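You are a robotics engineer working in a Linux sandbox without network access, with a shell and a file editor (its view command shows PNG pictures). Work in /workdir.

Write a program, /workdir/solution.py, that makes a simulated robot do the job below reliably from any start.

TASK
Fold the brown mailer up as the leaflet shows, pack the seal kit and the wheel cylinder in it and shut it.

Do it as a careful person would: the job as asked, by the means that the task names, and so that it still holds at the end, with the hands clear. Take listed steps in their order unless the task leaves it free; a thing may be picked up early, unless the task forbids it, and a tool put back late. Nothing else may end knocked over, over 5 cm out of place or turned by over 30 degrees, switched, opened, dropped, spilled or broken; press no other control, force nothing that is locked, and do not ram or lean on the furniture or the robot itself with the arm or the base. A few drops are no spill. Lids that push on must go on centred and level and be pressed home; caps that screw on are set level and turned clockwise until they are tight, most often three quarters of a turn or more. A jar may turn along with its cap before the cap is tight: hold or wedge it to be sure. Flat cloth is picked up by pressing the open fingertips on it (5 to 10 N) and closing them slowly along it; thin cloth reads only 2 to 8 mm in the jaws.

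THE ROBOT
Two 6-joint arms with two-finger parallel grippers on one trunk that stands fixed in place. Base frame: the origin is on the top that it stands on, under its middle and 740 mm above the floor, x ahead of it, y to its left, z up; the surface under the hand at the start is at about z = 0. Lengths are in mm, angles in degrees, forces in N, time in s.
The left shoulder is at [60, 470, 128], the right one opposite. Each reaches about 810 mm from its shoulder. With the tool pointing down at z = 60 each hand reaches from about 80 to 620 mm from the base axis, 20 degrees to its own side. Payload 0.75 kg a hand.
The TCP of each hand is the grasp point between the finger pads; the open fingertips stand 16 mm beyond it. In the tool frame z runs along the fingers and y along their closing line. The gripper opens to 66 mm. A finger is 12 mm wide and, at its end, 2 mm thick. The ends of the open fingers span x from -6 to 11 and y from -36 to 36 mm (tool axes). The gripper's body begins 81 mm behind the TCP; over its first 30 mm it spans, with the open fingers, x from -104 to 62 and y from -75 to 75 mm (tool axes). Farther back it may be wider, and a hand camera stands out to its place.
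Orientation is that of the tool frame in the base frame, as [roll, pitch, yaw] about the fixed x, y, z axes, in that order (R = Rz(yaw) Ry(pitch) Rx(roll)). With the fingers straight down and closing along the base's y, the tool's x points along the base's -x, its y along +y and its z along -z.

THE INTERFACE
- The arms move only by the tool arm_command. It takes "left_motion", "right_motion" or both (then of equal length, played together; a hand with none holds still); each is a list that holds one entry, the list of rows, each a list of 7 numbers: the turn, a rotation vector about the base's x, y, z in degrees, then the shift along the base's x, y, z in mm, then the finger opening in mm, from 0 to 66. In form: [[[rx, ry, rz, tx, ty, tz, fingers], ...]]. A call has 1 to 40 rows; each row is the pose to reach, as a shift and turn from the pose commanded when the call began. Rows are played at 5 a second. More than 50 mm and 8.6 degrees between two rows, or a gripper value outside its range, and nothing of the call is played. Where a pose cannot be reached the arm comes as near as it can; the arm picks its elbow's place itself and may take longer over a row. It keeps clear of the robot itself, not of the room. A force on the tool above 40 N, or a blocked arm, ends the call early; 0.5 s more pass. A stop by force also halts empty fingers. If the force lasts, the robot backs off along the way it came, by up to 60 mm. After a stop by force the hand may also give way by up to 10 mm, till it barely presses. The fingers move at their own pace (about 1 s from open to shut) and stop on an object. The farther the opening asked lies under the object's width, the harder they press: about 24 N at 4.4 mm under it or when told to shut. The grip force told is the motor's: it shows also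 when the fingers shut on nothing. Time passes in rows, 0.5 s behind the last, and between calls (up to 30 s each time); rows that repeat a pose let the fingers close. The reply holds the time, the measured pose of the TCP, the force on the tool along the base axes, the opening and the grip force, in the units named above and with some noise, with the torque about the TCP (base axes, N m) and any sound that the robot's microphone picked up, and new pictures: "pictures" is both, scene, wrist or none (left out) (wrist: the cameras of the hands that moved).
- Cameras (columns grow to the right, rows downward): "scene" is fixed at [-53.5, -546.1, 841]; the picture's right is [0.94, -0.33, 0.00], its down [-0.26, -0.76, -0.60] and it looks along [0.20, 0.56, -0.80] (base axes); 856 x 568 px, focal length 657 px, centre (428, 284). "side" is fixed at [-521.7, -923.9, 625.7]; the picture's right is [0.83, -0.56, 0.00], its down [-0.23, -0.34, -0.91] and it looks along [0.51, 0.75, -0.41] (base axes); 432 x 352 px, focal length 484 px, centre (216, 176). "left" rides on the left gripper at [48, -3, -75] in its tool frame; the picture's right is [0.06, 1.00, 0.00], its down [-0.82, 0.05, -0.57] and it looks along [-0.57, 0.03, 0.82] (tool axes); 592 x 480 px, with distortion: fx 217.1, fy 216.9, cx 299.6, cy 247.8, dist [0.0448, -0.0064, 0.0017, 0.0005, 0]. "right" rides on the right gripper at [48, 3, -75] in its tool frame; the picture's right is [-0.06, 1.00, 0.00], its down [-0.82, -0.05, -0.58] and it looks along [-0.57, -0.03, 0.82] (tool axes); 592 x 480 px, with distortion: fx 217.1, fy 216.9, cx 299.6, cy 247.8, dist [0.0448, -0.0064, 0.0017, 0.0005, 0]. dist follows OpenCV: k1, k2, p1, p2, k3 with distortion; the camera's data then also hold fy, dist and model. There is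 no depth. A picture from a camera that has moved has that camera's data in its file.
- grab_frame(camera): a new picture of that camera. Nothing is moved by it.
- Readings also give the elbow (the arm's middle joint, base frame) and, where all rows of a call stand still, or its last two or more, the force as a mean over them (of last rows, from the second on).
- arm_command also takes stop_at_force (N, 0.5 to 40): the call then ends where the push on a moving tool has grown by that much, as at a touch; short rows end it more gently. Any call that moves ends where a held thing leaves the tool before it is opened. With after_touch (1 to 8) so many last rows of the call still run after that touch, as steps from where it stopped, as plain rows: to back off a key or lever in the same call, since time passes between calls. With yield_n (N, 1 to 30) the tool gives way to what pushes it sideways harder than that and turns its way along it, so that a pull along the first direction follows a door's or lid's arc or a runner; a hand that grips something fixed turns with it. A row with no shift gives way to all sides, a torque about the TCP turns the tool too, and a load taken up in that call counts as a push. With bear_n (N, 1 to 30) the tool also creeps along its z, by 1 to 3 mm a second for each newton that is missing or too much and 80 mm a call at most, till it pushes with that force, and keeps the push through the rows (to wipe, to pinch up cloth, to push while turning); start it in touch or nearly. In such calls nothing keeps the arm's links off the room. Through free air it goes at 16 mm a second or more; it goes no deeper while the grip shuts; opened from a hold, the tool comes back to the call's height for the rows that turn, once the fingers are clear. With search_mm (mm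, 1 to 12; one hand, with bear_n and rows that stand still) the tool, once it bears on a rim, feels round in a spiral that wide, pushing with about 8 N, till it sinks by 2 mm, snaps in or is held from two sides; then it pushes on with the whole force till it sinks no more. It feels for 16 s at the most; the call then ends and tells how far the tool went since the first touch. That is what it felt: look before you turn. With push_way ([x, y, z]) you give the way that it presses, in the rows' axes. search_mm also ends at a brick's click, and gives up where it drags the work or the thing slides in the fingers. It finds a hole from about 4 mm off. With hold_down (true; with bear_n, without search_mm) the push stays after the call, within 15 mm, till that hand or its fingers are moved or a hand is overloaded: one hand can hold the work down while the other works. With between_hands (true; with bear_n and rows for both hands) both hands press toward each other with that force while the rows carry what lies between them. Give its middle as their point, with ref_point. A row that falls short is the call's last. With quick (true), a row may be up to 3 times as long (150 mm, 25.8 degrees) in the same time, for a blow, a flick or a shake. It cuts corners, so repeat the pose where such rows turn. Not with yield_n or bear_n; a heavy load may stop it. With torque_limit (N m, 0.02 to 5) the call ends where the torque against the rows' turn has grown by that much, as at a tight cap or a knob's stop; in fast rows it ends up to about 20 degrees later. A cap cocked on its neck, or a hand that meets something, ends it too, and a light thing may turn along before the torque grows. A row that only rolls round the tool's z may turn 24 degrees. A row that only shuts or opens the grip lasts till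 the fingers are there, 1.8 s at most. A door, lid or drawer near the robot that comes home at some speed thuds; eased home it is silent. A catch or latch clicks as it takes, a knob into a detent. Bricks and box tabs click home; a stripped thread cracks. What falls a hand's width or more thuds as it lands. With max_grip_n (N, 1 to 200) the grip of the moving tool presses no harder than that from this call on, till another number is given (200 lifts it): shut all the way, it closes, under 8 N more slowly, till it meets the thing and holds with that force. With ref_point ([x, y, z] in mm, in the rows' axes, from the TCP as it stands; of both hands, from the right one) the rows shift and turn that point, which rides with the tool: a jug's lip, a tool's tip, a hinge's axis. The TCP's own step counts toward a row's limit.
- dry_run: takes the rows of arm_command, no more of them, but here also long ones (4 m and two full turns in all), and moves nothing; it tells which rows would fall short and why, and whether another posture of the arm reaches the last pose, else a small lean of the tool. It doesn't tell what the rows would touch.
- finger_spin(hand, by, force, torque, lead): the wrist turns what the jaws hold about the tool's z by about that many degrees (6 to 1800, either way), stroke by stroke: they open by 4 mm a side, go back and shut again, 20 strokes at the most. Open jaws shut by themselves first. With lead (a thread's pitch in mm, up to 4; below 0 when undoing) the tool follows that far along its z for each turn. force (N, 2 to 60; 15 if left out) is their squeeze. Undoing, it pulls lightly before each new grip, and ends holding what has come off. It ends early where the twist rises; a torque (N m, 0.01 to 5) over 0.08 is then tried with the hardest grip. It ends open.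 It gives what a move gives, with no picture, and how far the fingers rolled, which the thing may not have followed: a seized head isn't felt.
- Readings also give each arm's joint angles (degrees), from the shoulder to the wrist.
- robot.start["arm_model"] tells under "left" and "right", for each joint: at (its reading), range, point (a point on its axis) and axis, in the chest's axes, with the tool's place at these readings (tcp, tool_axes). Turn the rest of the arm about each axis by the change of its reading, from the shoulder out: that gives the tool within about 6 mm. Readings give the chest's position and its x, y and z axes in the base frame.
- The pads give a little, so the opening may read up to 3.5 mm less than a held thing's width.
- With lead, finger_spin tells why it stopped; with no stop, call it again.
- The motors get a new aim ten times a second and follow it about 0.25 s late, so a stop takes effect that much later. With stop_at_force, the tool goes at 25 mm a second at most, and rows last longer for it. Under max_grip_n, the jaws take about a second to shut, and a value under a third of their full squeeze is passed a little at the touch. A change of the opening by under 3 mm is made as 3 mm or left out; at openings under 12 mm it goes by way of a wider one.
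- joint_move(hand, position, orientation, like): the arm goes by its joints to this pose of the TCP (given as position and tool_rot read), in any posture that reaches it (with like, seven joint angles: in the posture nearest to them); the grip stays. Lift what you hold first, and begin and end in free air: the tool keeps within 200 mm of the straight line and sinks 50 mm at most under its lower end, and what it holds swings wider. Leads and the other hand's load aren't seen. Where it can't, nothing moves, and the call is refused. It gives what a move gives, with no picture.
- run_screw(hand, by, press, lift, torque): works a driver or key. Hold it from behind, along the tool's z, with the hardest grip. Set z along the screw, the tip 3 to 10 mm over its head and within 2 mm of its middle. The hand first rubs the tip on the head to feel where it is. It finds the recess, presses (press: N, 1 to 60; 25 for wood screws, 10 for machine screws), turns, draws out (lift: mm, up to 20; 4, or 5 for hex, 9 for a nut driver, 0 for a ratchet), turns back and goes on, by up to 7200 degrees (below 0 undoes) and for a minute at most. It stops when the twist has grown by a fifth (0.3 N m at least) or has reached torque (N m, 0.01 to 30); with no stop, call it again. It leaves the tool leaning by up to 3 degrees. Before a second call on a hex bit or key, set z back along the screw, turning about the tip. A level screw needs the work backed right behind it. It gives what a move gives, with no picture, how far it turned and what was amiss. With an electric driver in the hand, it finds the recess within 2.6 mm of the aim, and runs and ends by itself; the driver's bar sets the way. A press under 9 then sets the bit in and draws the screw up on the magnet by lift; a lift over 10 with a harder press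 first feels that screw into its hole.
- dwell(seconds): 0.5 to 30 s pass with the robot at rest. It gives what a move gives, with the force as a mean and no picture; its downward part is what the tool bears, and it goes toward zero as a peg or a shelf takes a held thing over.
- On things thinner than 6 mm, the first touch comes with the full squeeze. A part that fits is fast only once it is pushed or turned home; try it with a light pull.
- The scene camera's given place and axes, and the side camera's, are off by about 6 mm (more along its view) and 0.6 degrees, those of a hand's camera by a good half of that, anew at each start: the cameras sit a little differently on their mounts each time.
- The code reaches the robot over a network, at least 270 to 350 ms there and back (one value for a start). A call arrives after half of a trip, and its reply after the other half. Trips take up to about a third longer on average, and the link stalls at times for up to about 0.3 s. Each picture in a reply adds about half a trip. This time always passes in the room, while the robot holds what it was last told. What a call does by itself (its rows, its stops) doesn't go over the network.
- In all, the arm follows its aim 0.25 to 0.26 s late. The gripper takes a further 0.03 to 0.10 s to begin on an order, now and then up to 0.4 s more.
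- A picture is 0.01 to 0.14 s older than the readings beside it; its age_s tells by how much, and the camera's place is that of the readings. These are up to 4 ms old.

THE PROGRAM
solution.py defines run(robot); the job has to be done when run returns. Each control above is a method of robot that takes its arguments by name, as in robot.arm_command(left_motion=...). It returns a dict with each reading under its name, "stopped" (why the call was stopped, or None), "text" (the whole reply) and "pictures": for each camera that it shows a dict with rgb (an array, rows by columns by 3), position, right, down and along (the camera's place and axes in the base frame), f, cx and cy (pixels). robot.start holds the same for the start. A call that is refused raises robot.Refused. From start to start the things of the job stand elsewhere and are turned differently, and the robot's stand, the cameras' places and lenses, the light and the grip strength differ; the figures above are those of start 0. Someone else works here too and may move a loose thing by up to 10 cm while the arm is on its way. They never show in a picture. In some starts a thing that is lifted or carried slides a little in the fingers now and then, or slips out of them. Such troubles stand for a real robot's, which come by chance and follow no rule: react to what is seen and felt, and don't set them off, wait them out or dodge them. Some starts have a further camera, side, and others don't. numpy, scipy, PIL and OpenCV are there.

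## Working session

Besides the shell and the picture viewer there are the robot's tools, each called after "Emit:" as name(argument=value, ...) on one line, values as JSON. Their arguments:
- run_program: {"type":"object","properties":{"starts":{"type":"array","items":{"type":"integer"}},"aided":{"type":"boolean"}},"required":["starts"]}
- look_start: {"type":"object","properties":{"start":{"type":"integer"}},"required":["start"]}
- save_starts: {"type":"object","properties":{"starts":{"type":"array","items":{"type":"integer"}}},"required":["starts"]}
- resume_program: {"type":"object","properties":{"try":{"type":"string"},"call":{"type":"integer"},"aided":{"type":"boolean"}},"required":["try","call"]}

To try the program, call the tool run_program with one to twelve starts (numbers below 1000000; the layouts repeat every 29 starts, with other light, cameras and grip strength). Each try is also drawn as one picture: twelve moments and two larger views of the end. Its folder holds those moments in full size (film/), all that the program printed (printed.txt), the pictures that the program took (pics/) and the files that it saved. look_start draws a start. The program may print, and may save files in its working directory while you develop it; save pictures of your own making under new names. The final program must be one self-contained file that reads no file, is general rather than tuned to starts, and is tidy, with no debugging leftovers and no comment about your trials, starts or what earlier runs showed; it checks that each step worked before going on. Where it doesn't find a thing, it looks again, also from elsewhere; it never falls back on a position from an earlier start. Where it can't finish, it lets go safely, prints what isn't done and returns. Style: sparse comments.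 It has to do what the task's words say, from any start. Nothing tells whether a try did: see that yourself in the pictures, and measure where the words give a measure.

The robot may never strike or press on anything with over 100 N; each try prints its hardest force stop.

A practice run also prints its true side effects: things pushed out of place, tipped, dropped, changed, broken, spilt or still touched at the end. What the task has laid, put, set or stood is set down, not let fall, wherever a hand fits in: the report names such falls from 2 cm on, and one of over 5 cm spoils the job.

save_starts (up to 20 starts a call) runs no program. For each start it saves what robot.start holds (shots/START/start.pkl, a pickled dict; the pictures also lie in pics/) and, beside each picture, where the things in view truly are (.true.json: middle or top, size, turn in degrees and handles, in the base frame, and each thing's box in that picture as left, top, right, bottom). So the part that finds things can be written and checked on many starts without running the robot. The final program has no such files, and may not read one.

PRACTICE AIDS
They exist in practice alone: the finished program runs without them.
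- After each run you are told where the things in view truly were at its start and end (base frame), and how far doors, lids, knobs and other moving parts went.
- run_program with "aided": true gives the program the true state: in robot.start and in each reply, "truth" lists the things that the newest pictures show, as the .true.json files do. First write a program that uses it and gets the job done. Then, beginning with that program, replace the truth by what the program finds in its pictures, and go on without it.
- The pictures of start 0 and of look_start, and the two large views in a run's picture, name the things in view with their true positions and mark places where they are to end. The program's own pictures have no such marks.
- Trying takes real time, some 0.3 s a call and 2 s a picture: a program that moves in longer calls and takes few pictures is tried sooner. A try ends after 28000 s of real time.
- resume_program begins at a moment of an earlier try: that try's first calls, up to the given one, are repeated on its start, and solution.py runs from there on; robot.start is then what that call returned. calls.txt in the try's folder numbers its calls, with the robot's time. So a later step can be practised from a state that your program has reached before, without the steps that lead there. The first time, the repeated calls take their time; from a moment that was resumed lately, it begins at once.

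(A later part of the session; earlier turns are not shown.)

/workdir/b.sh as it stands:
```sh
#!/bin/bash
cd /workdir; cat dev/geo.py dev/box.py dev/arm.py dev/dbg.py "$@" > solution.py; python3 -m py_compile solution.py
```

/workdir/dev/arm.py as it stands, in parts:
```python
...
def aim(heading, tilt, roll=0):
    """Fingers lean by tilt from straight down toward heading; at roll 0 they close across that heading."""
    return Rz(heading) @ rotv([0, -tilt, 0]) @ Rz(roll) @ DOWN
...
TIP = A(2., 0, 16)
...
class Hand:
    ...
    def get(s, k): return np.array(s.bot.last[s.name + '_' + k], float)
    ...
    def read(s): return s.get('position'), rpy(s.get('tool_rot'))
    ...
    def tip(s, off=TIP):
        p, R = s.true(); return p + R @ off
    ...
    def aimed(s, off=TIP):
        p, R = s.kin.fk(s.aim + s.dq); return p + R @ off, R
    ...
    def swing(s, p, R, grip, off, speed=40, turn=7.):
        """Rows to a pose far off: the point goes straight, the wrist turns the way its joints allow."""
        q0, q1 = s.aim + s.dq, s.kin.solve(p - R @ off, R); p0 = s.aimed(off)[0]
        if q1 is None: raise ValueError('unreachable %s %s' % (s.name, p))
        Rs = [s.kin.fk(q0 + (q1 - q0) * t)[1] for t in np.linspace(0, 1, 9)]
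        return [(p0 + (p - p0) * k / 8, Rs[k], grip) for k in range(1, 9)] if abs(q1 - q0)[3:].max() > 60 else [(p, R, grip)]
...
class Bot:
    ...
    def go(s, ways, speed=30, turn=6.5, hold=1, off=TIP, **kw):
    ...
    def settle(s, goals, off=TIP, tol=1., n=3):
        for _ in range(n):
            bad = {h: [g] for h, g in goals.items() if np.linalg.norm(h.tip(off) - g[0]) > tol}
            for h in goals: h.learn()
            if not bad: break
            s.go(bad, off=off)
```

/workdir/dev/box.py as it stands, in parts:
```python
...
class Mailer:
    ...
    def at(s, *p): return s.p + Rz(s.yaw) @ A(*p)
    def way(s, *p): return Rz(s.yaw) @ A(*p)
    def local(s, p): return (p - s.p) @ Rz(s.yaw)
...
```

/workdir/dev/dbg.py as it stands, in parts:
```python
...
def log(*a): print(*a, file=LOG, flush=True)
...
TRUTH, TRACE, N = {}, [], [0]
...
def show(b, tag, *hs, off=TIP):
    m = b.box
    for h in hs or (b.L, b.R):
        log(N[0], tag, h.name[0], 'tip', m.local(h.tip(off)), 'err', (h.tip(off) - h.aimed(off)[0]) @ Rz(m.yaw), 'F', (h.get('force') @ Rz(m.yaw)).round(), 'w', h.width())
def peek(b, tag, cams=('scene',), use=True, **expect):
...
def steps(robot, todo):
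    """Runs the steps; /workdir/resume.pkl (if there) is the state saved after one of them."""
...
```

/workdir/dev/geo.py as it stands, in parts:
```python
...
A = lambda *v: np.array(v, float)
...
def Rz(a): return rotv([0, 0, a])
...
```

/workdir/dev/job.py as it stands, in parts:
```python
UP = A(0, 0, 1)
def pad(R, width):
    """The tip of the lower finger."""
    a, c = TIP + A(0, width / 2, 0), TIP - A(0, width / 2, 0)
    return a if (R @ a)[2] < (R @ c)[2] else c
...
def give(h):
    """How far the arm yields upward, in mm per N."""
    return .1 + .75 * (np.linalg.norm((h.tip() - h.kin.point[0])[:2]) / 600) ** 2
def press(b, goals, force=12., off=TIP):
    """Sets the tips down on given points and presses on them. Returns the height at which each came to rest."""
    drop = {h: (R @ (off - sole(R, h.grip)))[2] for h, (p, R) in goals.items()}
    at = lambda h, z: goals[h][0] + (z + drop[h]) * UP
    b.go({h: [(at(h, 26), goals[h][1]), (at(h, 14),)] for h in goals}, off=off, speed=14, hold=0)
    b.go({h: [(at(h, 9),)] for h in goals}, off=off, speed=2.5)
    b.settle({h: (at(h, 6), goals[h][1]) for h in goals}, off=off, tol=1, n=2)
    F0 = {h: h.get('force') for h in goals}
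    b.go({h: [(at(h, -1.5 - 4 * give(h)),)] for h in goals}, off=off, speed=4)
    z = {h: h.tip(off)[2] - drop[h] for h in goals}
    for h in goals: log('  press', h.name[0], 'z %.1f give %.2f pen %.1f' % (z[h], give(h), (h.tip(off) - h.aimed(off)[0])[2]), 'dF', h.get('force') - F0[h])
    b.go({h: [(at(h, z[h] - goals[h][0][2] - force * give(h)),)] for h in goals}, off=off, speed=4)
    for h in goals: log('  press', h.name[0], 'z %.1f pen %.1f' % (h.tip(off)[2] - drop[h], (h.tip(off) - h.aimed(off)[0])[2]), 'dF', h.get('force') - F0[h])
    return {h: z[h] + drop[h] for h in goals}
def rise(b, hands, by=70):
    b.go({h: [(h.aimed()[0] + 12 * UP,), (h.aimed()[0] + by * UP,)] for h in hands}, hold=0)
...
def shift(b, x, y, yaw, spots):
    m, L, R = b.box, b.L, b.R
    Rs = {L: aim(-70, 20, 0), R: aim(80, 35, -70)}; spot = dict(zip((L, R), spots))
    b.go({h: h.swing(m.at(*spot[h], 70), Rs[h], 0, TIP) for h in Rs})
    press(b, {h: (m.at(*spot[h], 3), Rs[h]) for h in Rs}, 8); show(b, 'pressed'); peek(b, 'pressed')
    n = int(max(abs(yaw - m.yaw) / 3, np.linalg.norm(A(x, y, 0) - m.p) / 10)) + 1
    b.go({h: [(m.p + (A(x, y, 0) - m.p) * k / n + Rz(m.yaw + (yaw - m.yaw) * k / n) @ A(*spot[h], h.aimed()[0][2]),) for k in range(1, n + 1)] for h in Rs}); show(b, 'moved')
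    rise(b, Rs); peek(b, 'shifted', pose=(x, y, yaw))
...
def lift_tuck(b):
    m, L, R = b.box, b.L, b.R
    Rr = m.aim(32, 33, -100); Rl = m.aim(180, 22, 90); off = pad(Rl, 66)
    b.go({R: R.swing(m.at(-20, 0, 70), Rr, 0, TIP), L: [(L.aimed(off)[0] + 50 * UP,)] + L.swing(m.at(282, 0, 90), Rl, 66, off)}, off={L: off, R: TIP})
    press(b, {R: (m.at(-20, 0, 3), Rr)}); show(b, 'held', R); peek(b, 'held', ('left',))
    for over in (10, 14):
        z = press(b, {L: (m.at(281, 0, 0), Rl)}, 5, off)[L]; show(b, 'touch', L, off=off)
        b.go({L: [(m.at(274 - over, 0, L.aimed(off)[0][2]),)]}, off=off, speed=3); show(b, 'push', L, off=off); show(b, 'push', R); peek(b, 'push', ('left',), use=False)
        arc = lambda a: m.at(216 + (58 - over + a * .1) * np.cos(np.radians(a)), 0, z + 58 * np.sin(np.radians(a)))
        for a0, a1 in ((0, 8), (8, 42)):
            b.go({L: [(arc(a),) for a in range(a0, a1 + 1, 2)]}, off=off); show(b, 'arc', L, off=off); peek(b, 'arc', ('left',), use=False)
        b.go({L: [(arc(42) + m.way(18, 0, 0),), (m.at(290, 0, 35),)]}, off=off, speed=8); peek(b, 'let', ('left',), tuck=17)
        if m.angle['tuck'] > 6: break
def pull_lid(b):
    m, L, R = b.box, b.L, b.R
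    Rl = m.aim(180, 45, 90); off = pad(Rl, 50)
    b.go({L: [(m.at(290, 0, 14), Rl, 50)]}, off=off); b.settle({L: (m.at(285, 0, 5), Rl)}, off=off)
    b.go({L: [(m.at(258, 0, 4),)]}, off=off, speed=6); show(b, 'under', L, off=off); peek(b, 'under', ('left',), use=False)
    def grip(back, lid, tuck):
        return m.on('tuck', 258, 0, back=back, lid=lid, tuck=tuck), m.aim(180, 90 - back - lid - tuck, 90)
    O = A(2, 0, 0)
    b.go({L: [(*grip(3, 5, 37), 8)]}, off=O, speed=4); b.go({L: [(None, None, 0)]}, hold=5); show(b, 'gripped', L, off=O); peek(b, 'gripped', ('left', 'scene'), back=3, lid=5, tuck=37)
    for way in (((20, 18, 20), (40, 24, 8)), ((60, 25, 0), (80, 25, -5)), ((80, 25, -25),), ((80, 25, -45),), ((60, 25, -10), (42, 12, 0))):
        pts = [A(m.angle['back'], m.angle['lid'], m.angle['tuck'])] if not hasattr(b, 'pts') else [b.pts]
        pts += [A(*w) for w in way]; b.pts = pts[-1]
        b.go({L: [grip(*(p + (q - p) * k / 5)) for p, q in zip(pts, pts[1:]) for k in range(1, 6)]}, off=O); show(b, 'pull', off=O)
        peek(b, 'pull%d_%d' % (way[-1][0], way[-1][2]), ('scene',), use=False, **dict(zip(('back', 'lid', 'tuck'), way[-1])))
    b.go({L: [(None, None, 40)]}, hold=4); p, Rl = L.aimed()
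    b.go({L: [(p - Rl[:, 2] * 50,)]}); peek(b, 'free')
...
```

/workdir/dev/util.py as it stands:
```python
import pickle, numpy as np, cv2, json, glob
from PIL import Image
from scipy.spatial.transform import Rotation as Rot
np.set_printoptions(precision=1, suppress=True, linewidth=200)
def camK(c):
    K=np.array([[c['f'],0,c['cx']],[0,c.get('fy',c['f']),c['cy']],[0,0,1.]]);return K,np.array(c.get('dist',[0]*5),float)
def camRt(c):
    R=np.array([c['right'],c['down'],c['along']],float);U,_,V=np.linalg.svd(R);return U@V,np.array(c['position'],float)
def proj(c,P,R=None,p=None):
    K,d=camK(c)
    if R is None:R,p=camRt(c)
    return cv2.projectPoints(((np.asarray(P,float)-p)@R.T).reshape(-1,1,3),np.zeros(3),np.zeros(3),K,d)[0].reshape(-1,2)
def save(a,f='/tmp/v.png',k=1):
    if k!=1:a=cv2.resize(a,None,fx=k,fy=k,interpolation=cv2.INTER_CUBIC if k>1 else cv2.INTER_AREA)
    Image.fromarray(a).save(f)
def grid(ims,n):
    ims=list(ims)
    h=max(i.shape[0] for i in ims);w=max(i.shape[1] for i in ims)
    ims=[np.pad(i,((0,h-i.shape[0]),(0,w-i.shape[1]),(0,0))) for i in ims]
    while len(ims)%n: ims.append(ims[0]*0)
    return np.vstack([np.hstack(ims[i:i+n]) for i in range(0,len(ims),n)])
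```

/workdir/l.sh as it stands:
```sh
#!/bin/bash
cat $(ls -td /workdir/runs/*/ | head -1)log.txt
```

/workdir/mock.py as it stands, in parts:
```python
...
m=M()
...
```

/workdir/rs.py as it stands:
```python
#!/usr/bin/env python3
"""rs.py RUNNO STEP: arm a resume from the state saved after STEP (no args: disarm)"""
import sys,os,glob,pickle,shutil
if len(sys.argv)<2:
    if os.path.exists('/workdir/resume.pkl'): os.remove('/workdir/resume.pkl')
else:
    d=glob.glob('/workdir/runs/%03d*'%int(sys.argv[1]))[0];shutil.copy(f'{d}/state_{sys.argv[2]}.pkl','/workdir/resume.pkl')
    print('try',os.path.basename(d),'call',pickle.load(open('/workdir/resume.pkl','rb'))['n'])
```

View /tmp/v.png

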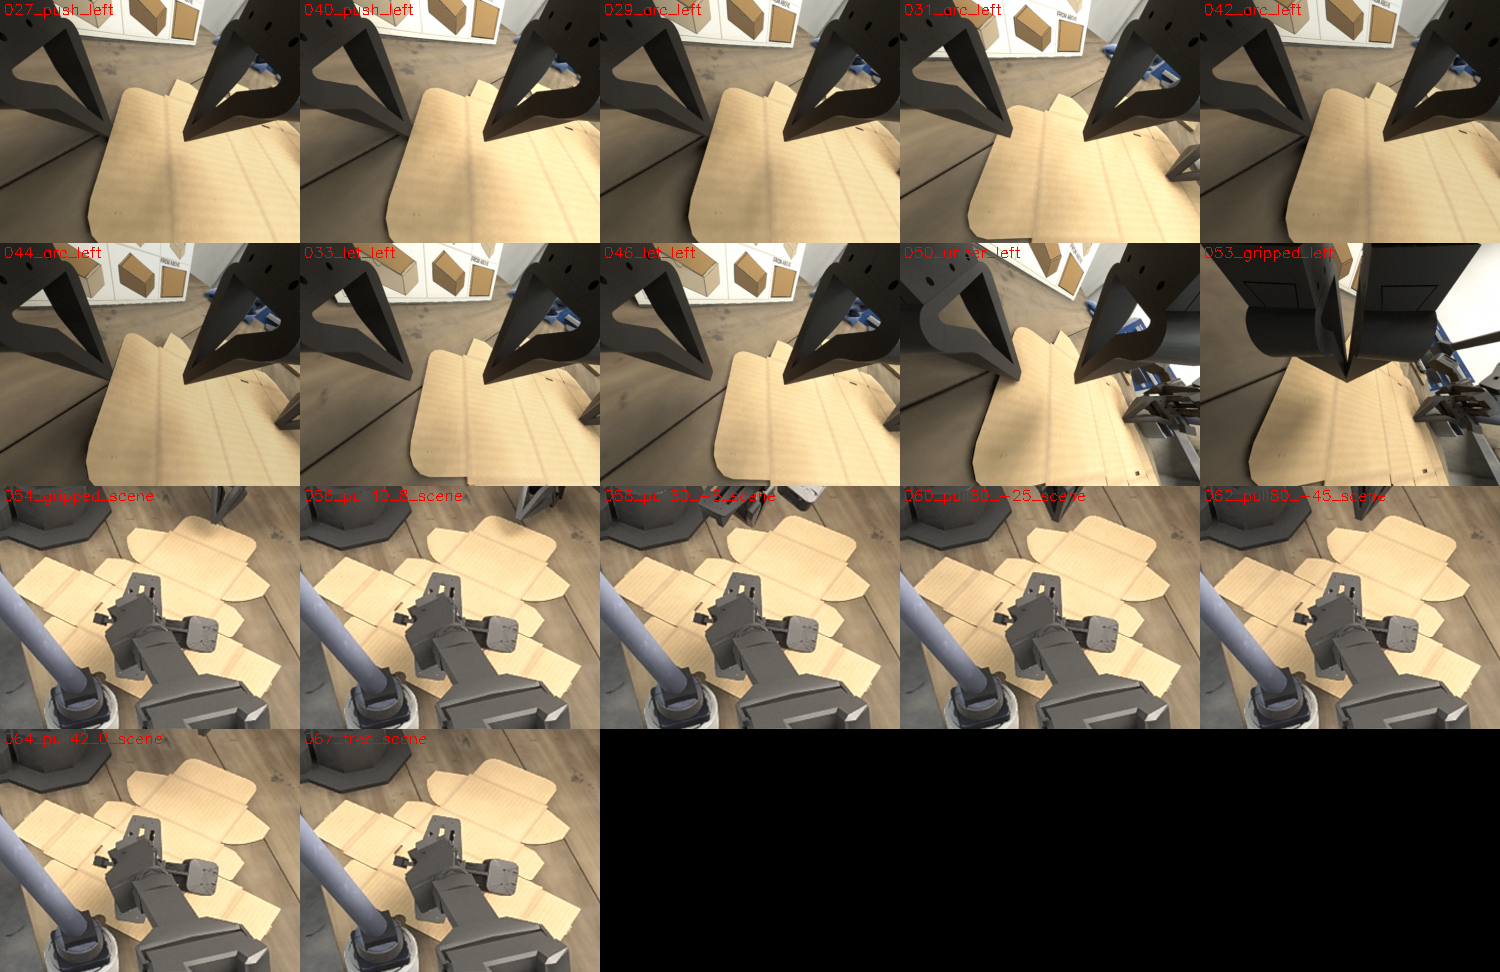

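```bash
cd /workdir
python3 - <<'E'
s=open('dev/job.py').read()
a=s.index("    F0 = {h:");b=s.index("def rise(")
s=s[:a]+'''    depth = {h: max(2.5, force * give(h)) for h in goals}
    b.go({h: [(at(h, -depth[h]),)] for h in goals}, off=off, speed=4)
    z = {h: h.tip(off)[2] for h in goals}; lack = {h: depth[h] - (z[h] - h.aimed(off)[0][2]) for h in goals}
    more = {h: [(h.aimed(off)[0] - (lack[h] + .5) * UP,)] for h in goals if lack[h] > max(.7, depth[h] / 4)}
    if more: b.go(more, off=off, speed=3)
    for h in goals: log('  press', h.name[0], 'z %.1f give %.2f pen %.1f' % (h.tip(off)[2] - drop[h], give(h), (h.tip(off) - h.aimed(off)[0])[2]), 'F', h.get('force'))
    return {h: h.tip(off)[2] for h in goals}
def butt(b, h, edge, inward, R, off, over=13):
    """Slides the lower fingertip along the table against an edge. Returns the tip's height."""
    z = press(b, {h: (edge - 6 * inward, R)}, 5, off)[h]; deep = h.aimed(off)[0][2] - 1
    for _ in range(3):
        b.go({h: [(edge + over * inward + deep * UP,)]}, off=off, speed=3.5); show(b, 'butt', h, off=off)
        rose = h.tip(off)[2] - z
        if rose < .6: break
        deep -= rose + 1
        b.go({h: [(edge - 6 * inward + 3 * UP,), (edge - 6 * inward + deep * UP,)]}, off=off, speed=5)
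    return z
'''+s[b:]
s=s.replace("for h in Rs}, 8);","for h in Rs}, 10);")
a=s.index("    for over in (10");b=s.index("def pull_lid")
s=s[:a]+'''    z = butt(b, L, m.at(274, 0, 0), m.way(-1, 0, 0), Rl, off); show(b, 'hold', R)
    b.go({L: [(m.at(u, 0, w),) for u, w in ((261, 4), (259, 45), (244, 80), (227, 102))]}, off=off, speed=8); show(b, 'arc', L, off=off); peek(b, 'arc', ('left',), use=False)
    b.go({L: [(m.at(250, 0, 98),), (m.at(285, 0, 70),), (m.at(292, 0, 35),)]}, off=off, speed=12); peek(b, 'let', ('left',), tuck=3, lid=9)
'''+s[b:]
s=s.replace("pts = [A(m.angle['back'], m.angle['lid'], m.angle['tuck'])] if","pts = [A(6, 16, 23)] if").replace("grip(3, 5, 37)","grip(6, 16, 23)").replace("back=3, lid=5, tuck=37","use=False, back=6, lid=16, tuck=23").replace("((20, 18, 20), (40, 24, 8))","((20, 22, 14), (40, 25, 6))")
s=s.replace("""    b.go({L: [(m.at(290, 0, 14), Rl, 50)]}, off=off); b.settle({L: (m.at(285, 0, 5), Rl)}, off=off)
    b.go({L: [(m.at(258, 0, 4),)]}, off=off, speed=6);""","""    b.go({L: [(m.at(290, 0, 18), Rl, 50)]}, off=off); b.settle({L: (m.at(285, 0, 6), Rl)}, off=off)
    b.go({L: [(m.at(250, 0, 6),)]}, off=off, speed=8);""")
open('dev/job.py','w').write(s)
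E
./b.sh dev/job.py; ./mock.py 0 | tail -3
```

```text
mock ok
left [ -8. -34.  70. -22.  20. -66.] [104.  19. 160.  52. 101.  58.] maxstep [ 8.  7. 12.  5.  7.  8.]
right [44.  5. 83. -3.  9. 43.] [ 86.  36. 111.  20.  85. 106.] maxstep [3. 4. 3. 3. 4. 9.]
```

Emit:
run_program(starts=[0], aided=true)

```text
start 0: the program ran to its end; ended at 85 s after 51 calls; force stops 0; side effects: parcel is still touched; picture: runs/018_start0/film.png
truly, at the start (base frame, mm): brown mailer middle [159.0, 145.0, 2.0], turned -79.0 degrees; seal kit middle [77.0, -302.0, 20.0], turned 164.0 degrees; brown mailer inside top [163.0, 146.0, 3.0], turned -79.0 degrees; wheel cylinder middle [104.0, -210.0, 25.0], turned 164.0 degrees; brown mailer right lid wing middle [341.0, 77.0, 2.0], turned to 0.0 degrees (shut 90.0, open 0.0); brown mailer right back ear middle [260.0, 55.0, 2.0], turned to 0.0 degrees (shut 90.0, open 0.0); brown mailer lid middle [322.0, 176.0, 2.0], turned to -0.0 degrees (shut 90.0, open 0.0); brown mailer tuck flap middle [399.0, 191.0, 2.0], turned to -0.0 degrees (shut 90.0, open 0.0); brown mailer back wall middle [241.0, 161.0, 2.0], turned to -0.0 degrees (shut 90.0, open 0.0); blue shorts middle [345.0, -374.0, 33.0], its own corners (two of the hem, then the upper outer ends) [[337.0, -426.0, 1.0], [454.0, -421.0, 1.0], [468.0, -313.0, 3.0], [319.0, -286.0, 3.0]], the middle of its top edge [424.0, -358.0, 1.0], 18% lying open; box leaflet middle [577.0, 127.0, 133.0], turned -96.0 degrees; brown mailer right outer wall middle [182.0, 26.0, 2.0], turned to -0.0 degrees (shut 90.0, open 0.0); brown mailer right wall top middle [188.0, -9.0, 2.0], turned to -0.0 degrees (shut 90.0, open 0.0); brown mailer right inner wall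 middle [195.0, -43.0, 2.0], turned to -0.0 degrees (shut 90.0, open 0.0); brown mailer left lid wing middle [303.0, 275.0, 2.0], turned to 0.0 degrees (shut 90.0, open 0.0); brown mailer left back ear middle [220.0, 266.0, 2.0], turned to 0.0 degrees (shut 90.0, open 0.0)
truly, at the end (base frame, mm): brown mailer middle [132.0, 149.0, 2.0], turned -48.0 degrees; seal kit middle [77.0, -302.0, 20.0], turned 164.0 degrees; brown mailer inside top [135.0, 152.0, 3.0], turned -48.0 degrees; wheel cylinder middle [104.0, -210.0, 25.0], turned 164.0 degrees; brown mailer front wall middle [71.0, 93.0, 2.0], turned to 0.1 degrees (shut 90.0, open 0.0); brown mailer back wall middle [195.0, 206.0, 2.0], turned to -0.0 degrees (shut 90.0, open 0.0); brown mailer right front ear middle [144.0, 14.0, 2.0], turned to 0.1 degrees (shut 90.0, open 0.0); brown mailer right outer wall middle [214.0, 60.0, 2.0], turned to 0.0 degrees (shut 90.0, open 0.0); brown mailer left front ear middle [-1.0, 173.0, 2.0], turned to 0.1 degrees (shut 90.0, open 0.0); brown mailer left outer wall middle [51.0, 238.0, 2.0], turned to 0.1 degrees (shut 90.0, open 0.0); brown mailer right back ear middle [266.0, 125.0, 2.0], turned to 0.1 degrees (shut 90.0, open 0.0); brown mailer right wall top middle [238.0, 33.0, 2.0], turned to 0.1 degrees (shut 90.0, open 0.0); brown mailer left back ear middle [121.0, 284.0, 2.0], turned to 0.0 degrees (shut 90.0, open 0.0); brown mailer left wall top middle [27.0, 265.0, 2.0], turned to 0.5 degrees (shut 90.0, open 0.0); brown mailer right inner wall middle [262.0, 7.0, 2.0], turned to -0.0 degrees (shut 90.0, open 0.0); brown mailer lid middle [256.0, 261.0, 2.0], turned to 0.2 degrees (shut 90.0, open 0.0)
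truly, parts that move: brown mailer right lid wing turns from 90 (shut) to 0 (open) degrees: 0 at the start, 0 to 0 on the way, 0 at the end; brown mailer right back ear turns from 90 (shut) to 0 (open) degrees: 0 at the start, 0 to 0.1 on the way, 0.1 at the end; brown mailer lid turns from 90 (shut) to 0 (open) degrees: -0 at the start, -0 to 0.3 on the way, 0.2 at the end; brown mailer tuck flap turns from 90 (shut) to 0 (open) degrees: -0 at the start, -0 to 0.7 on the way, 0.6 at the end; brown mailer back wall turns from 90 (shut) to 0 (open) degrees: -0 at the start, -0 to -0 on the way, -0 at the end; brown mailer right outer wall turns from 90 (shut) to 0 (open) degrees: -0 at the start, -0 to -0 on the way, 0 at the end; brown mailer right wall top turns from 90 (shut) to 0 (open) degrees: -0 at the start, -0 to 0.2 on the way, 0.1 at the end; brown mailer right inner wall turns from 90 (shut) to 0 (open) degrees: -0 at the start, -0 to -0 on the way, -0 at the end
```

```bash
cd /workdir; ./l.sh; ./v.py w=300 n=5 arc let under gripped_l pull free
```

```text
== start
1 start t 0.0 ([159.0, 145.0, 2.0], 11.0, 0) 
== turn1
  press l z 2.8 give 0.20 pen 2.3 F [-3.  11.7 31.4]
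  press r z 2.8 give 0.65 pen 6.3 F [ 0.  -2.1  9.5]
7 pressed l tip [  1.2 120.1   5.9] err [1.2 0.1 2.3] F [-1. 12. 31.] w 0.0
7 pressed r tip [   0.8 -118.2    5.6] err [0.8 1.8 6.3] F [-0. -2. 10.] w 0.0
8 pressed t 12.2 ([159.0, 145.0, 2.0], 11.0, 0) 
9 moved l tip [-124.1   80.5    7.3] err [-0.6 -3.5  3.7] F [10. 12. 14.] w 0.0
9 moved r tip [ 46.1 -87.    5.5] err [3.  1.6 6.1] F [ -6. -13.   6.] w 0.0
11 shifted t 18.4 ([134.0, 146.0, 2.0], 43.0, 0) 
== lift_tuck
  press r z 3.8 give 0.87 pen 11.2 F [-0.4  0.9 10.9]
17 held r tip [-17.3   2.6   5.6] err [ 2.7  2.6 11.2] F [ 0.  1. 11.] w 0.0
18 held t 31.4 ([134.0, 149.0, 2.0], 43.0, 0) 
  press l z -0.3 give 0.28 pen 2.2 F [ 2.1  1.4 15.7]
24 butt l tip [272.9  -1.8   0.8] err [11.9 -1.8  3.6] F [17. -7.  0.] w 65.9
24 hold r tip [-20.    1.2   5.6] err [ 2.1  3.4 11.1] F [-2. -1. 12.] w 0.0
25 arc l tip [228.9  -2.2 103.3] err [ 1.9 -2.2  1.3] F [ 2. -1. -8.] w 65.9
26 arc t 46.0 ([132.0, 149.0, 2.0], 42.0, 0) 
28 let t 49.4 ([132.0, 149.0, 2.0], 42.0, 0) 
== pull_lid
33 under l tip [252.3  -0.2   6.4] err [ 2.3 -0.2  0.4] F [ 9. -9. -6.] w 49.7
34 under t 57.5 ([132.0, 149.0, 2.0], 42.0, 0) 
36 gripped l tip [239.6  -0.6  75.5] err [ 1.5 -0.7  0.3] F [ 1. -2. -7.] w 0.0
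38 gripped t 63.5 ([132.0, 149.0, 2.0], 42.0, 0) 
39 pull l tip [158.2  -0.6 174.3] err [ 1.2 -0.6  1.1] F [ 3. -1. -6.] w 0.0
39 pull r tip [-26.2  -4.9  18.8] err [ 1.6  3.8 10.9] F [-3. -3. 11.] w 0.0
40 pull40_6 t 67.6 ([132.0, 149.0, 2.0], 42.0, 0) 
41 pull l tip [ 27.   -0.  205.2] err [-2.7 -0.   2.2] F [ 7.  9. -6.] w 0.0
41 pull r tip [-26.1  -4.8  18.8] err [ 1.7  3.9 10.9] F [-1. -0. 11.] w 0.0
42 pull80_-5 t 71.2 ([132.0, 149.0, 2.0], 42.0, 0) 
43 pull l tip [ 42.9  -1.3 205.2] err [-1.4 -1.3  2.2] F [ -4. -12.   4.] w 0.0
43 pull r tip [-26.1  -4.8  18.8] err [ 1.7  3.9 10.9] F [-1. -1. 11.] w 0.0
44 pull80_-25 t 73.7 ([132.0, 149.0, 2.0], 42.0, 0) 
45 pull l tip [ 58.9  -0.1 200. ] err [ 1.  -0.1  2. ] F [-2. -2.  4.] w 0.0
45 pull r tip [-26.1  -4.8  18.8] err [ 1.7  3.9 10.9] F [-2. -1. 11.] w 0.0
46 pull80_-45 t 76.3 ([132.0, 149.0, 2.0], 42.0, 0) 
47 pull l tip [183.1  -0.7 160.8] err [ 0.1 -0.7  1.3] F [-1. -0.  3.] w 0.0
47 pull r tip [-26.1  -4.7  18.8] err [ 1.8  4.  10.9] F [-2. -2. 11.] w 0.0
48 pull42_0 t 79.9 ([132.0, 149.0, 2.0], 42.0, 0) 
51 free t 84.3 ([132.0, 149.0, 2.0], 42.0, 0) 
```

```bash
cd /workdir; sed -i '/^def run/d' dev/job.py; cat > dev/x1.py <<'E'
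def trials(b):
    m, L, R = b.box, b.L, b.R
    global log
    Rr = m.aim(32, 33, -100); Rl = m.aim(180, 22, 90); off = pad(Rl, 66)
    b.go({R: R.swing(m.at(-20, 0, 70), Rr, 0, TIP), L: [(L.aimed(off)[0] + 50 * UP,)] + L.swing(m.at(282, 0, 90), Rl, 66, off)}, off={L: off, R: TIP})
    press(b, {R: (m.at(0, 0, 3), Rr)}); peek(b, 'held', ('left',))
    say, log = log, lambda *a: None
    for tilt, roll, w in ((22, 90, 66), (8, 90, 66), (38, 90, 66), (22, 0, 0), (22, 90, 0)):
      for over, speed, inn in ((13, 1, 0), (13, 3, 0), (13, 8, 0), (13, 3, .5), (19, 3, 0), (8, 1, 0)):
        if (tilt != 22 or w == 0) and (speed == 8 or over == 8): continue
        Rl = m.aim(180, tilt, roll); off = pad(Rl, w) if roll else A(-6 if (Rl[:, 0] @ m.way(1, 0, 0)) > 0 else 11, 0, 16)
        b.go({L: [(m.at(288, 0, 30), Rl, w)]}, off=off, hold=0)
        z = butt(b, L, m.at(274, 0, 0), m.way(-1, 0, 0), Rl, off, over); t0 = m.local(L.tip(off)); p0 = m.p
        b.go({L: [(m.at(274 - over - inn * 8, 0, z + 4),), (m.at(274 - over - inn * 8, 0, z + 16),)]}, off=off, speed=speed); t1 = m.local(L.tip(off)); e = (L.tip(off) - L.aimed(off)[0]) @ Rz(m.yaw)
        peek(b, 'lift', ('left',)); a = [TRUTH.get(k, {}).get('now') for k in ('back', 'lid', 'tuck')]
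        say('tilt', tilt, roll, w, 'over', over, 'speed', speed, 'in', inn, '| z %.1f' % z, t0, t1, 'err %.1f' % e[0], a, 'moved', m.local(p0)[:2].round())
        b.go({L: [(m.at(288, 0, 16),)]}, off=off, speed=10, hold=0)
def run(robot): steps(robot, [(f.__name__, f) for f in (start, turn1, trials)])
E
./rs.py 18 turn1; ./b.sh dev/job.py dev/x1.py; ./mock.py 0 | tail -3
```

```text
try 018_start0 call 11
mock ok
left [   6.  -26.  110.  -13.   48. -137.] [106.  22. 141.  37.  79.  46.] maxstep [7. 5. 4. 6. 5. 7.]
right [ 74.  24.  75. -11.  27.  66.] [ 87.  42.  91.   8.  38. 122.] maxstep [2. 1. 2. 3. 2. 8.]
```

Emit:
resume_program(try="018_start0", call=11, aided=true)

```text
start 0: the program ran to its end; ended at 369 s after 219 calls; force stops 0; side effects: parcel is still touched; picture: runs/019_start0/film.png
truly, at the start (base frame, mm): brown mailer middle [159.0, 145.0, 2.0], turned -79.0 degrees; seal kit middle [77.0, -302.0, 20.0], turned 164.0 degrees; brown mailer inside top [163.0, 146.0, 3.0], turned -79.0 degrees; wheel cylinder middle [104.0, -210.0, 25.0], turned 164.0 degrees; brown mailer right lid wing middle [341.0, 77.0, 2.0], turned to 0.0 degrees (shut 90.0, open 0.0); brown mailer right back ear middle [260.0, 55.0, 2.0], turned to 0.0 degrees (shut 90.0, open 0.0); brown mailer lid middle [322.0, 176.0, 2.0], turned to -0.0 degrees (shut 90.0, open 0.0); brown mailer tuck flap middle [399.0, 191.0, 2.0], turned to -0.0 degrees (shut 90.0, open 0.0); brown mailer back wall middle [241.0, 161.0, 2.0], turned to -0.0 degrees (shut 90.0, open 0.0); blue shorts middle [345.0, -374.0, 33.0], its own corners (two of the hem, then the upper outer ends) [[337.0, -426.0, 1.0], [454.0, -421.0, 1.0], [468.0, -313.0, 3.0], [319.0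, -286.0, 3.0]], the middle of its top edge [424.0, -358.0, 1.0], 18% lying open; box leaflet middle [577.0, 127.0, 133.0], turned -96.0 degrees; brown mailer right outer wall middle [182.0, 26.0, 2.0], turned to -0.0 degrees (shut 90.0, open 0.0); brown mailer right wall top middle [188.0, -9.0, 2.0], turned to -0.0 degrees (shut 90.0, open 0.0); brown mailer right inner wall middle [195.0, -43.0, 2.0], turned to -0.0 degrees (shut 90.0, open 0.0); brown mailer left lid wing middle [303.0, 275.0, 2.0], turned to 0.0 degrees (shut 90.0, open 0.0); brown mailer left back ear middle [220.0, 266.0, 2.0], turned to 0.0 degrees (shut 90.0, open 0.0)
truly, at the end (base frame, mm): brown mailer middle [88.0, 118.0, 2.0], turned -52.0 degrees; seal kit middle [77.0, -302.0, 20.0], turned 164.0 degrees; brown mailer inside top [92.0, 121.0, 3.0], turned -52.0 degrees; wheel cylinder middle [104.0, -210.0, 25.0], turned 164.0 degrees; brown mailer back wall middle [155.0, 170.0, 2.0], turned to 0.0 degrees (shut 90.0, open 0.0); brown mailer tuck flap middle [281.0, 269.0, 2.0], turned to 1.1 degrees (shut 90.0, open 0.0); brown mailer right back ear middle [220.0, 84.0, 2.0], turned to 0.3 degrees (shut 90.0, open 0.0); brown mailer left back ear middle [87.0, 254.0, 2.0], turned to 0.1 degrees (shut 90.0, open 0.0); brown mailer front wall middle [23.0, 66.0, 2.0], turned to 0.1 degrees (shut 90.0, open 0.0); brown mailer right outer wall middle [163.0, 23.0, 2.0], turned to 0.2 degrees (shut 90.0, open 0.0); brown mailer lid middle [219.0, 221.0, 2.0], turned to -0.0 degrees (shut 90.0, open 0.0); brown mailer left outer wall middle [14.0, 213.0, 2.0], turned to 0.1 degrees (shut 90.0, open 0.0); brown mailer right lid wing middle [281.0, 141.0, 2.0], turned to 0.2 degrees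 (shut 90.0, open 0.0); brown mailer right wall top middle [185.0, -5.0, 2.0], turned to -0.1 degrees (shut 90.0, open 0.0); brown mailer right front ear middle [90.0, -17.0, 2.0], turned to 0.2 degrees (shut 90.0, open 0.0); brown mailer left lid wing middle [157.0, 300.0, 2.0], turned to 0.2 degrees (shut 90.0, open 0.0)
truly, parts that move: brown mailer right lid wing turns from 90 (shut) to 0 (open) degrees: 0 at the start, 0 to 0.2 on the way, 0.2 at the end; brown mailer right back ear turns from 90 (shut) to 0 (open) degrees: 0 at the start, 0 to 0.3 on the way, 0.3 at the end; brown mailer lid turns from 90 (shut) to 0 (open) degrees: -0 at the start, -0.1 to 4.5 on the way, -0 at the end; brown mailer tuck flap turns from 90 (shut) to 0 (open) degrees: -0 at the start, -0.3 to 1.9 on the way, 1.1 at the end; brown mailer back wall turns from 90 (shut) to 0 (open) degrees: -0 at the start, -0 to 5.6 on the way, 0 at the end; brown mailer right outer wall turns from 90 (shut) to 0 (open) degrees: -0 at the start, -0 to 0.3 on the way, 0.2 at the end; brown mailer right wall top turns from 90 (shut) to 0 (open) degrees: -0 at the start, -0.1 to 0.2 on the way, -0.1 at the end; brown mailer right inner wall turns from 90 (shut) to 0 (open) degrees: -0 at the start, -0 to -0 on the way, -0 at the end
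```

```bash
cd /workdir; ./l.sh
```

```text
== trials
  press r z 3.7 give 0.91 pen 11.6 F [ 1.   1.5 11.8]
18 held t 31.6 ([134.0, 148.0, 2.0], 43.0, 0) 
tilt 22 90 66 over 13 speed 1 in 0 | z 0.6 [273.9  -0.7   1. ] [271.3  -2.3  19.7] err 10.3 [2.1, 3.5, 0.8] moved [ 1. -1.]
tilt 22 90 66 over 13 speed 3 in 0 | z 0.6 [273.1  -0.8   0.6] [271.   -2.2  18.7] err 10.0 [2.2, 3.6, 0.8] moved [ 2. -1.]
tilt 22 90 66 over 13 speed 8 in 0 | z 0.5 [274.   -1.3   0.9] [273.   -1.6  18.4] err 12.0 [2.2, 3.3, 0.7] moved [0. 0.]
tilt 22 90 66 over 13 speed 3 in 0.5 | z 0.5 [273.4  -0.8   0.8] [266.1  -2.1  18.8] err 9.1 [2.3, 3.4, 0.7] moved [ 7. -2.]
tilt 22 90 66 over 19 speed 3 in 0 | z 0.7 [269.   -1.9   0.9] [266.   -2.9  19.7] err 11.0 [2.2, 3.8, 0.6] moved [ 7. -1.]
tilt 22 90 66 over 8 speed 1 in 0 | z 0.7 [274.   -0.4   1. ] [273.2  -1.3  18.8] err 7.2 [2.6, 2.9, 0.5] moved [0. 0.]
tilt 8 90 66 over 13 speed 1 in 0 | z 0.4 [274.1  -0.8   0.8] [272.1  -2.4  20.4] err 11.1 [2.2, 4.0, 0.5] moved [1. 0.]
tilt 8 90 66 over 13 speed 3 in 0 | z 0.5 [274.4  -1.4   0.9] [273.1  -2.6  19. ] err 12.1 [2.0, 3.8, 0.4] moved [0. 0.]
tilt 8 90 66 over 13 speed 3 in 0.5 | z 0.4 [273.4  -1.1   0.8] [266.5  -3.4  19.3] err 9.5 [2.2, 3.7, 0.3] moved [ 7. -1.]
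tilt 8 90 66 over 19 speed 3 in 0 | z 0.4 [268.2  -0.6   0.7] [265.5  -2.3  19.8] err 10.5 [2.3, 3.9, 0.3] moved [8. 0.]
tilt 38 90 66 over 13 speed 1 in 0 | z 0.9 [273.5  -1.2   1.2] [272.3  -2.2  19.4] err 11.3 [1.7, 3.8, 1.4] moved [ 1. -1.]
tilt 38 90 66 over 13 speed 3 in 0 | z 1.0 [265.4  -2.6   1.3] [261.9  -0.8  16.9] err 0.9 [4.6, 3.7, 1.3] moved [-1.  1.]
tilt 38 90 66 over 13 speed 3 in 0.5 | z 0.9 [273.8  -0.9   1.3] [260.7  -0.1  17.3] err 3.7 [4.2, 3.6, 1.5] moved [ 2. -0.]
tilt 38 90 66 over 19 speed 3 in 0 | z 0.9 [259.9  -1.5   1.4] [253.6   0.5  16.4] err -1.4 [5.6, 4.5, 1.4] moved [0. 0.]
tilt 22 0 0 over 13 speed 1 in 0 | z 5.6 [266.6  -1.2   5.5] [260.5  -0.5  22. ] err -0.5 [0.0, -0.0, -0.0] moved [0. 0.]
tilt 22 0 0 over 13 speed 3 in 0 | z 5.2 [267.3  -2.7   5.2] [261.2  -1.   21.5] err 0.2 [0.0, 0.0, -0.0] moved [-1.  1.]
tilt 22 0 0 over 13 speed 3 in 0.5 | z 5.3 [267.   -0.6   5.3] [257.1   0.1  21.6] err 0.1 [0.0, 0.0, -0.0] moved [0. 0.]
tilt 22 0 0 over 19 speed 3 in 0 | z 5.2 [267.4  -2.8   5.1] [255.7  -1.1  21.7] err 0.7 [0.0, 0.0, -0.2] moved [0. 0.]
tilt 22 90 0 over 13 speed 1 in 0 | z 0.1 [274.8  -0.8   0.5] [272.8  -0.6  18.6] err 11.8 [1.1, 4.4, 1.9] moved [1. 0.]
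tilt 22 90 0 over 13 speed 3 in 0 | z 0.2 [274.8  -1.1   0.4] [273.    0.2  17.5] err 12.0 [1.8, 4.2, 1.2] moved [ 1. -1.]
tilt 22 90 0 over 13 speed 3 in 0.5 | z 0.4 [274.4  -1.1   0.5] [266.2   0.8  17.2] err 9.2 [2.0, 3.6, 1.1] moved [8. 0.]
tilt 22 90 0 over 19 speed 3 in 0 | z 0.1 [269.6  -2.4   0.4] [265.7   0.1  16.1] err 10.7 [2.0, 3.3, 1.1] moved [ 9. -0.]
```

```bash
cd /workdir && ./rs.py; ls; wc -l dev/*.py
```

```text
__pycache__
b.sh
dev
l.sh
mock.py
pics
rs.py
runs
shots
solution.py
start0
v.py
  125 dev/arm.py
   35 dev/box.py
   49 dev/chk.py
   61 dev/dbg.py
   13 dev/e10.py
   72 dev/geo.py
   74 dev/job.py
   11 dev/lay.py
   71 dev/lib0.py
   21 dev/util.py
   18 dev/x1.py
  550 total
```

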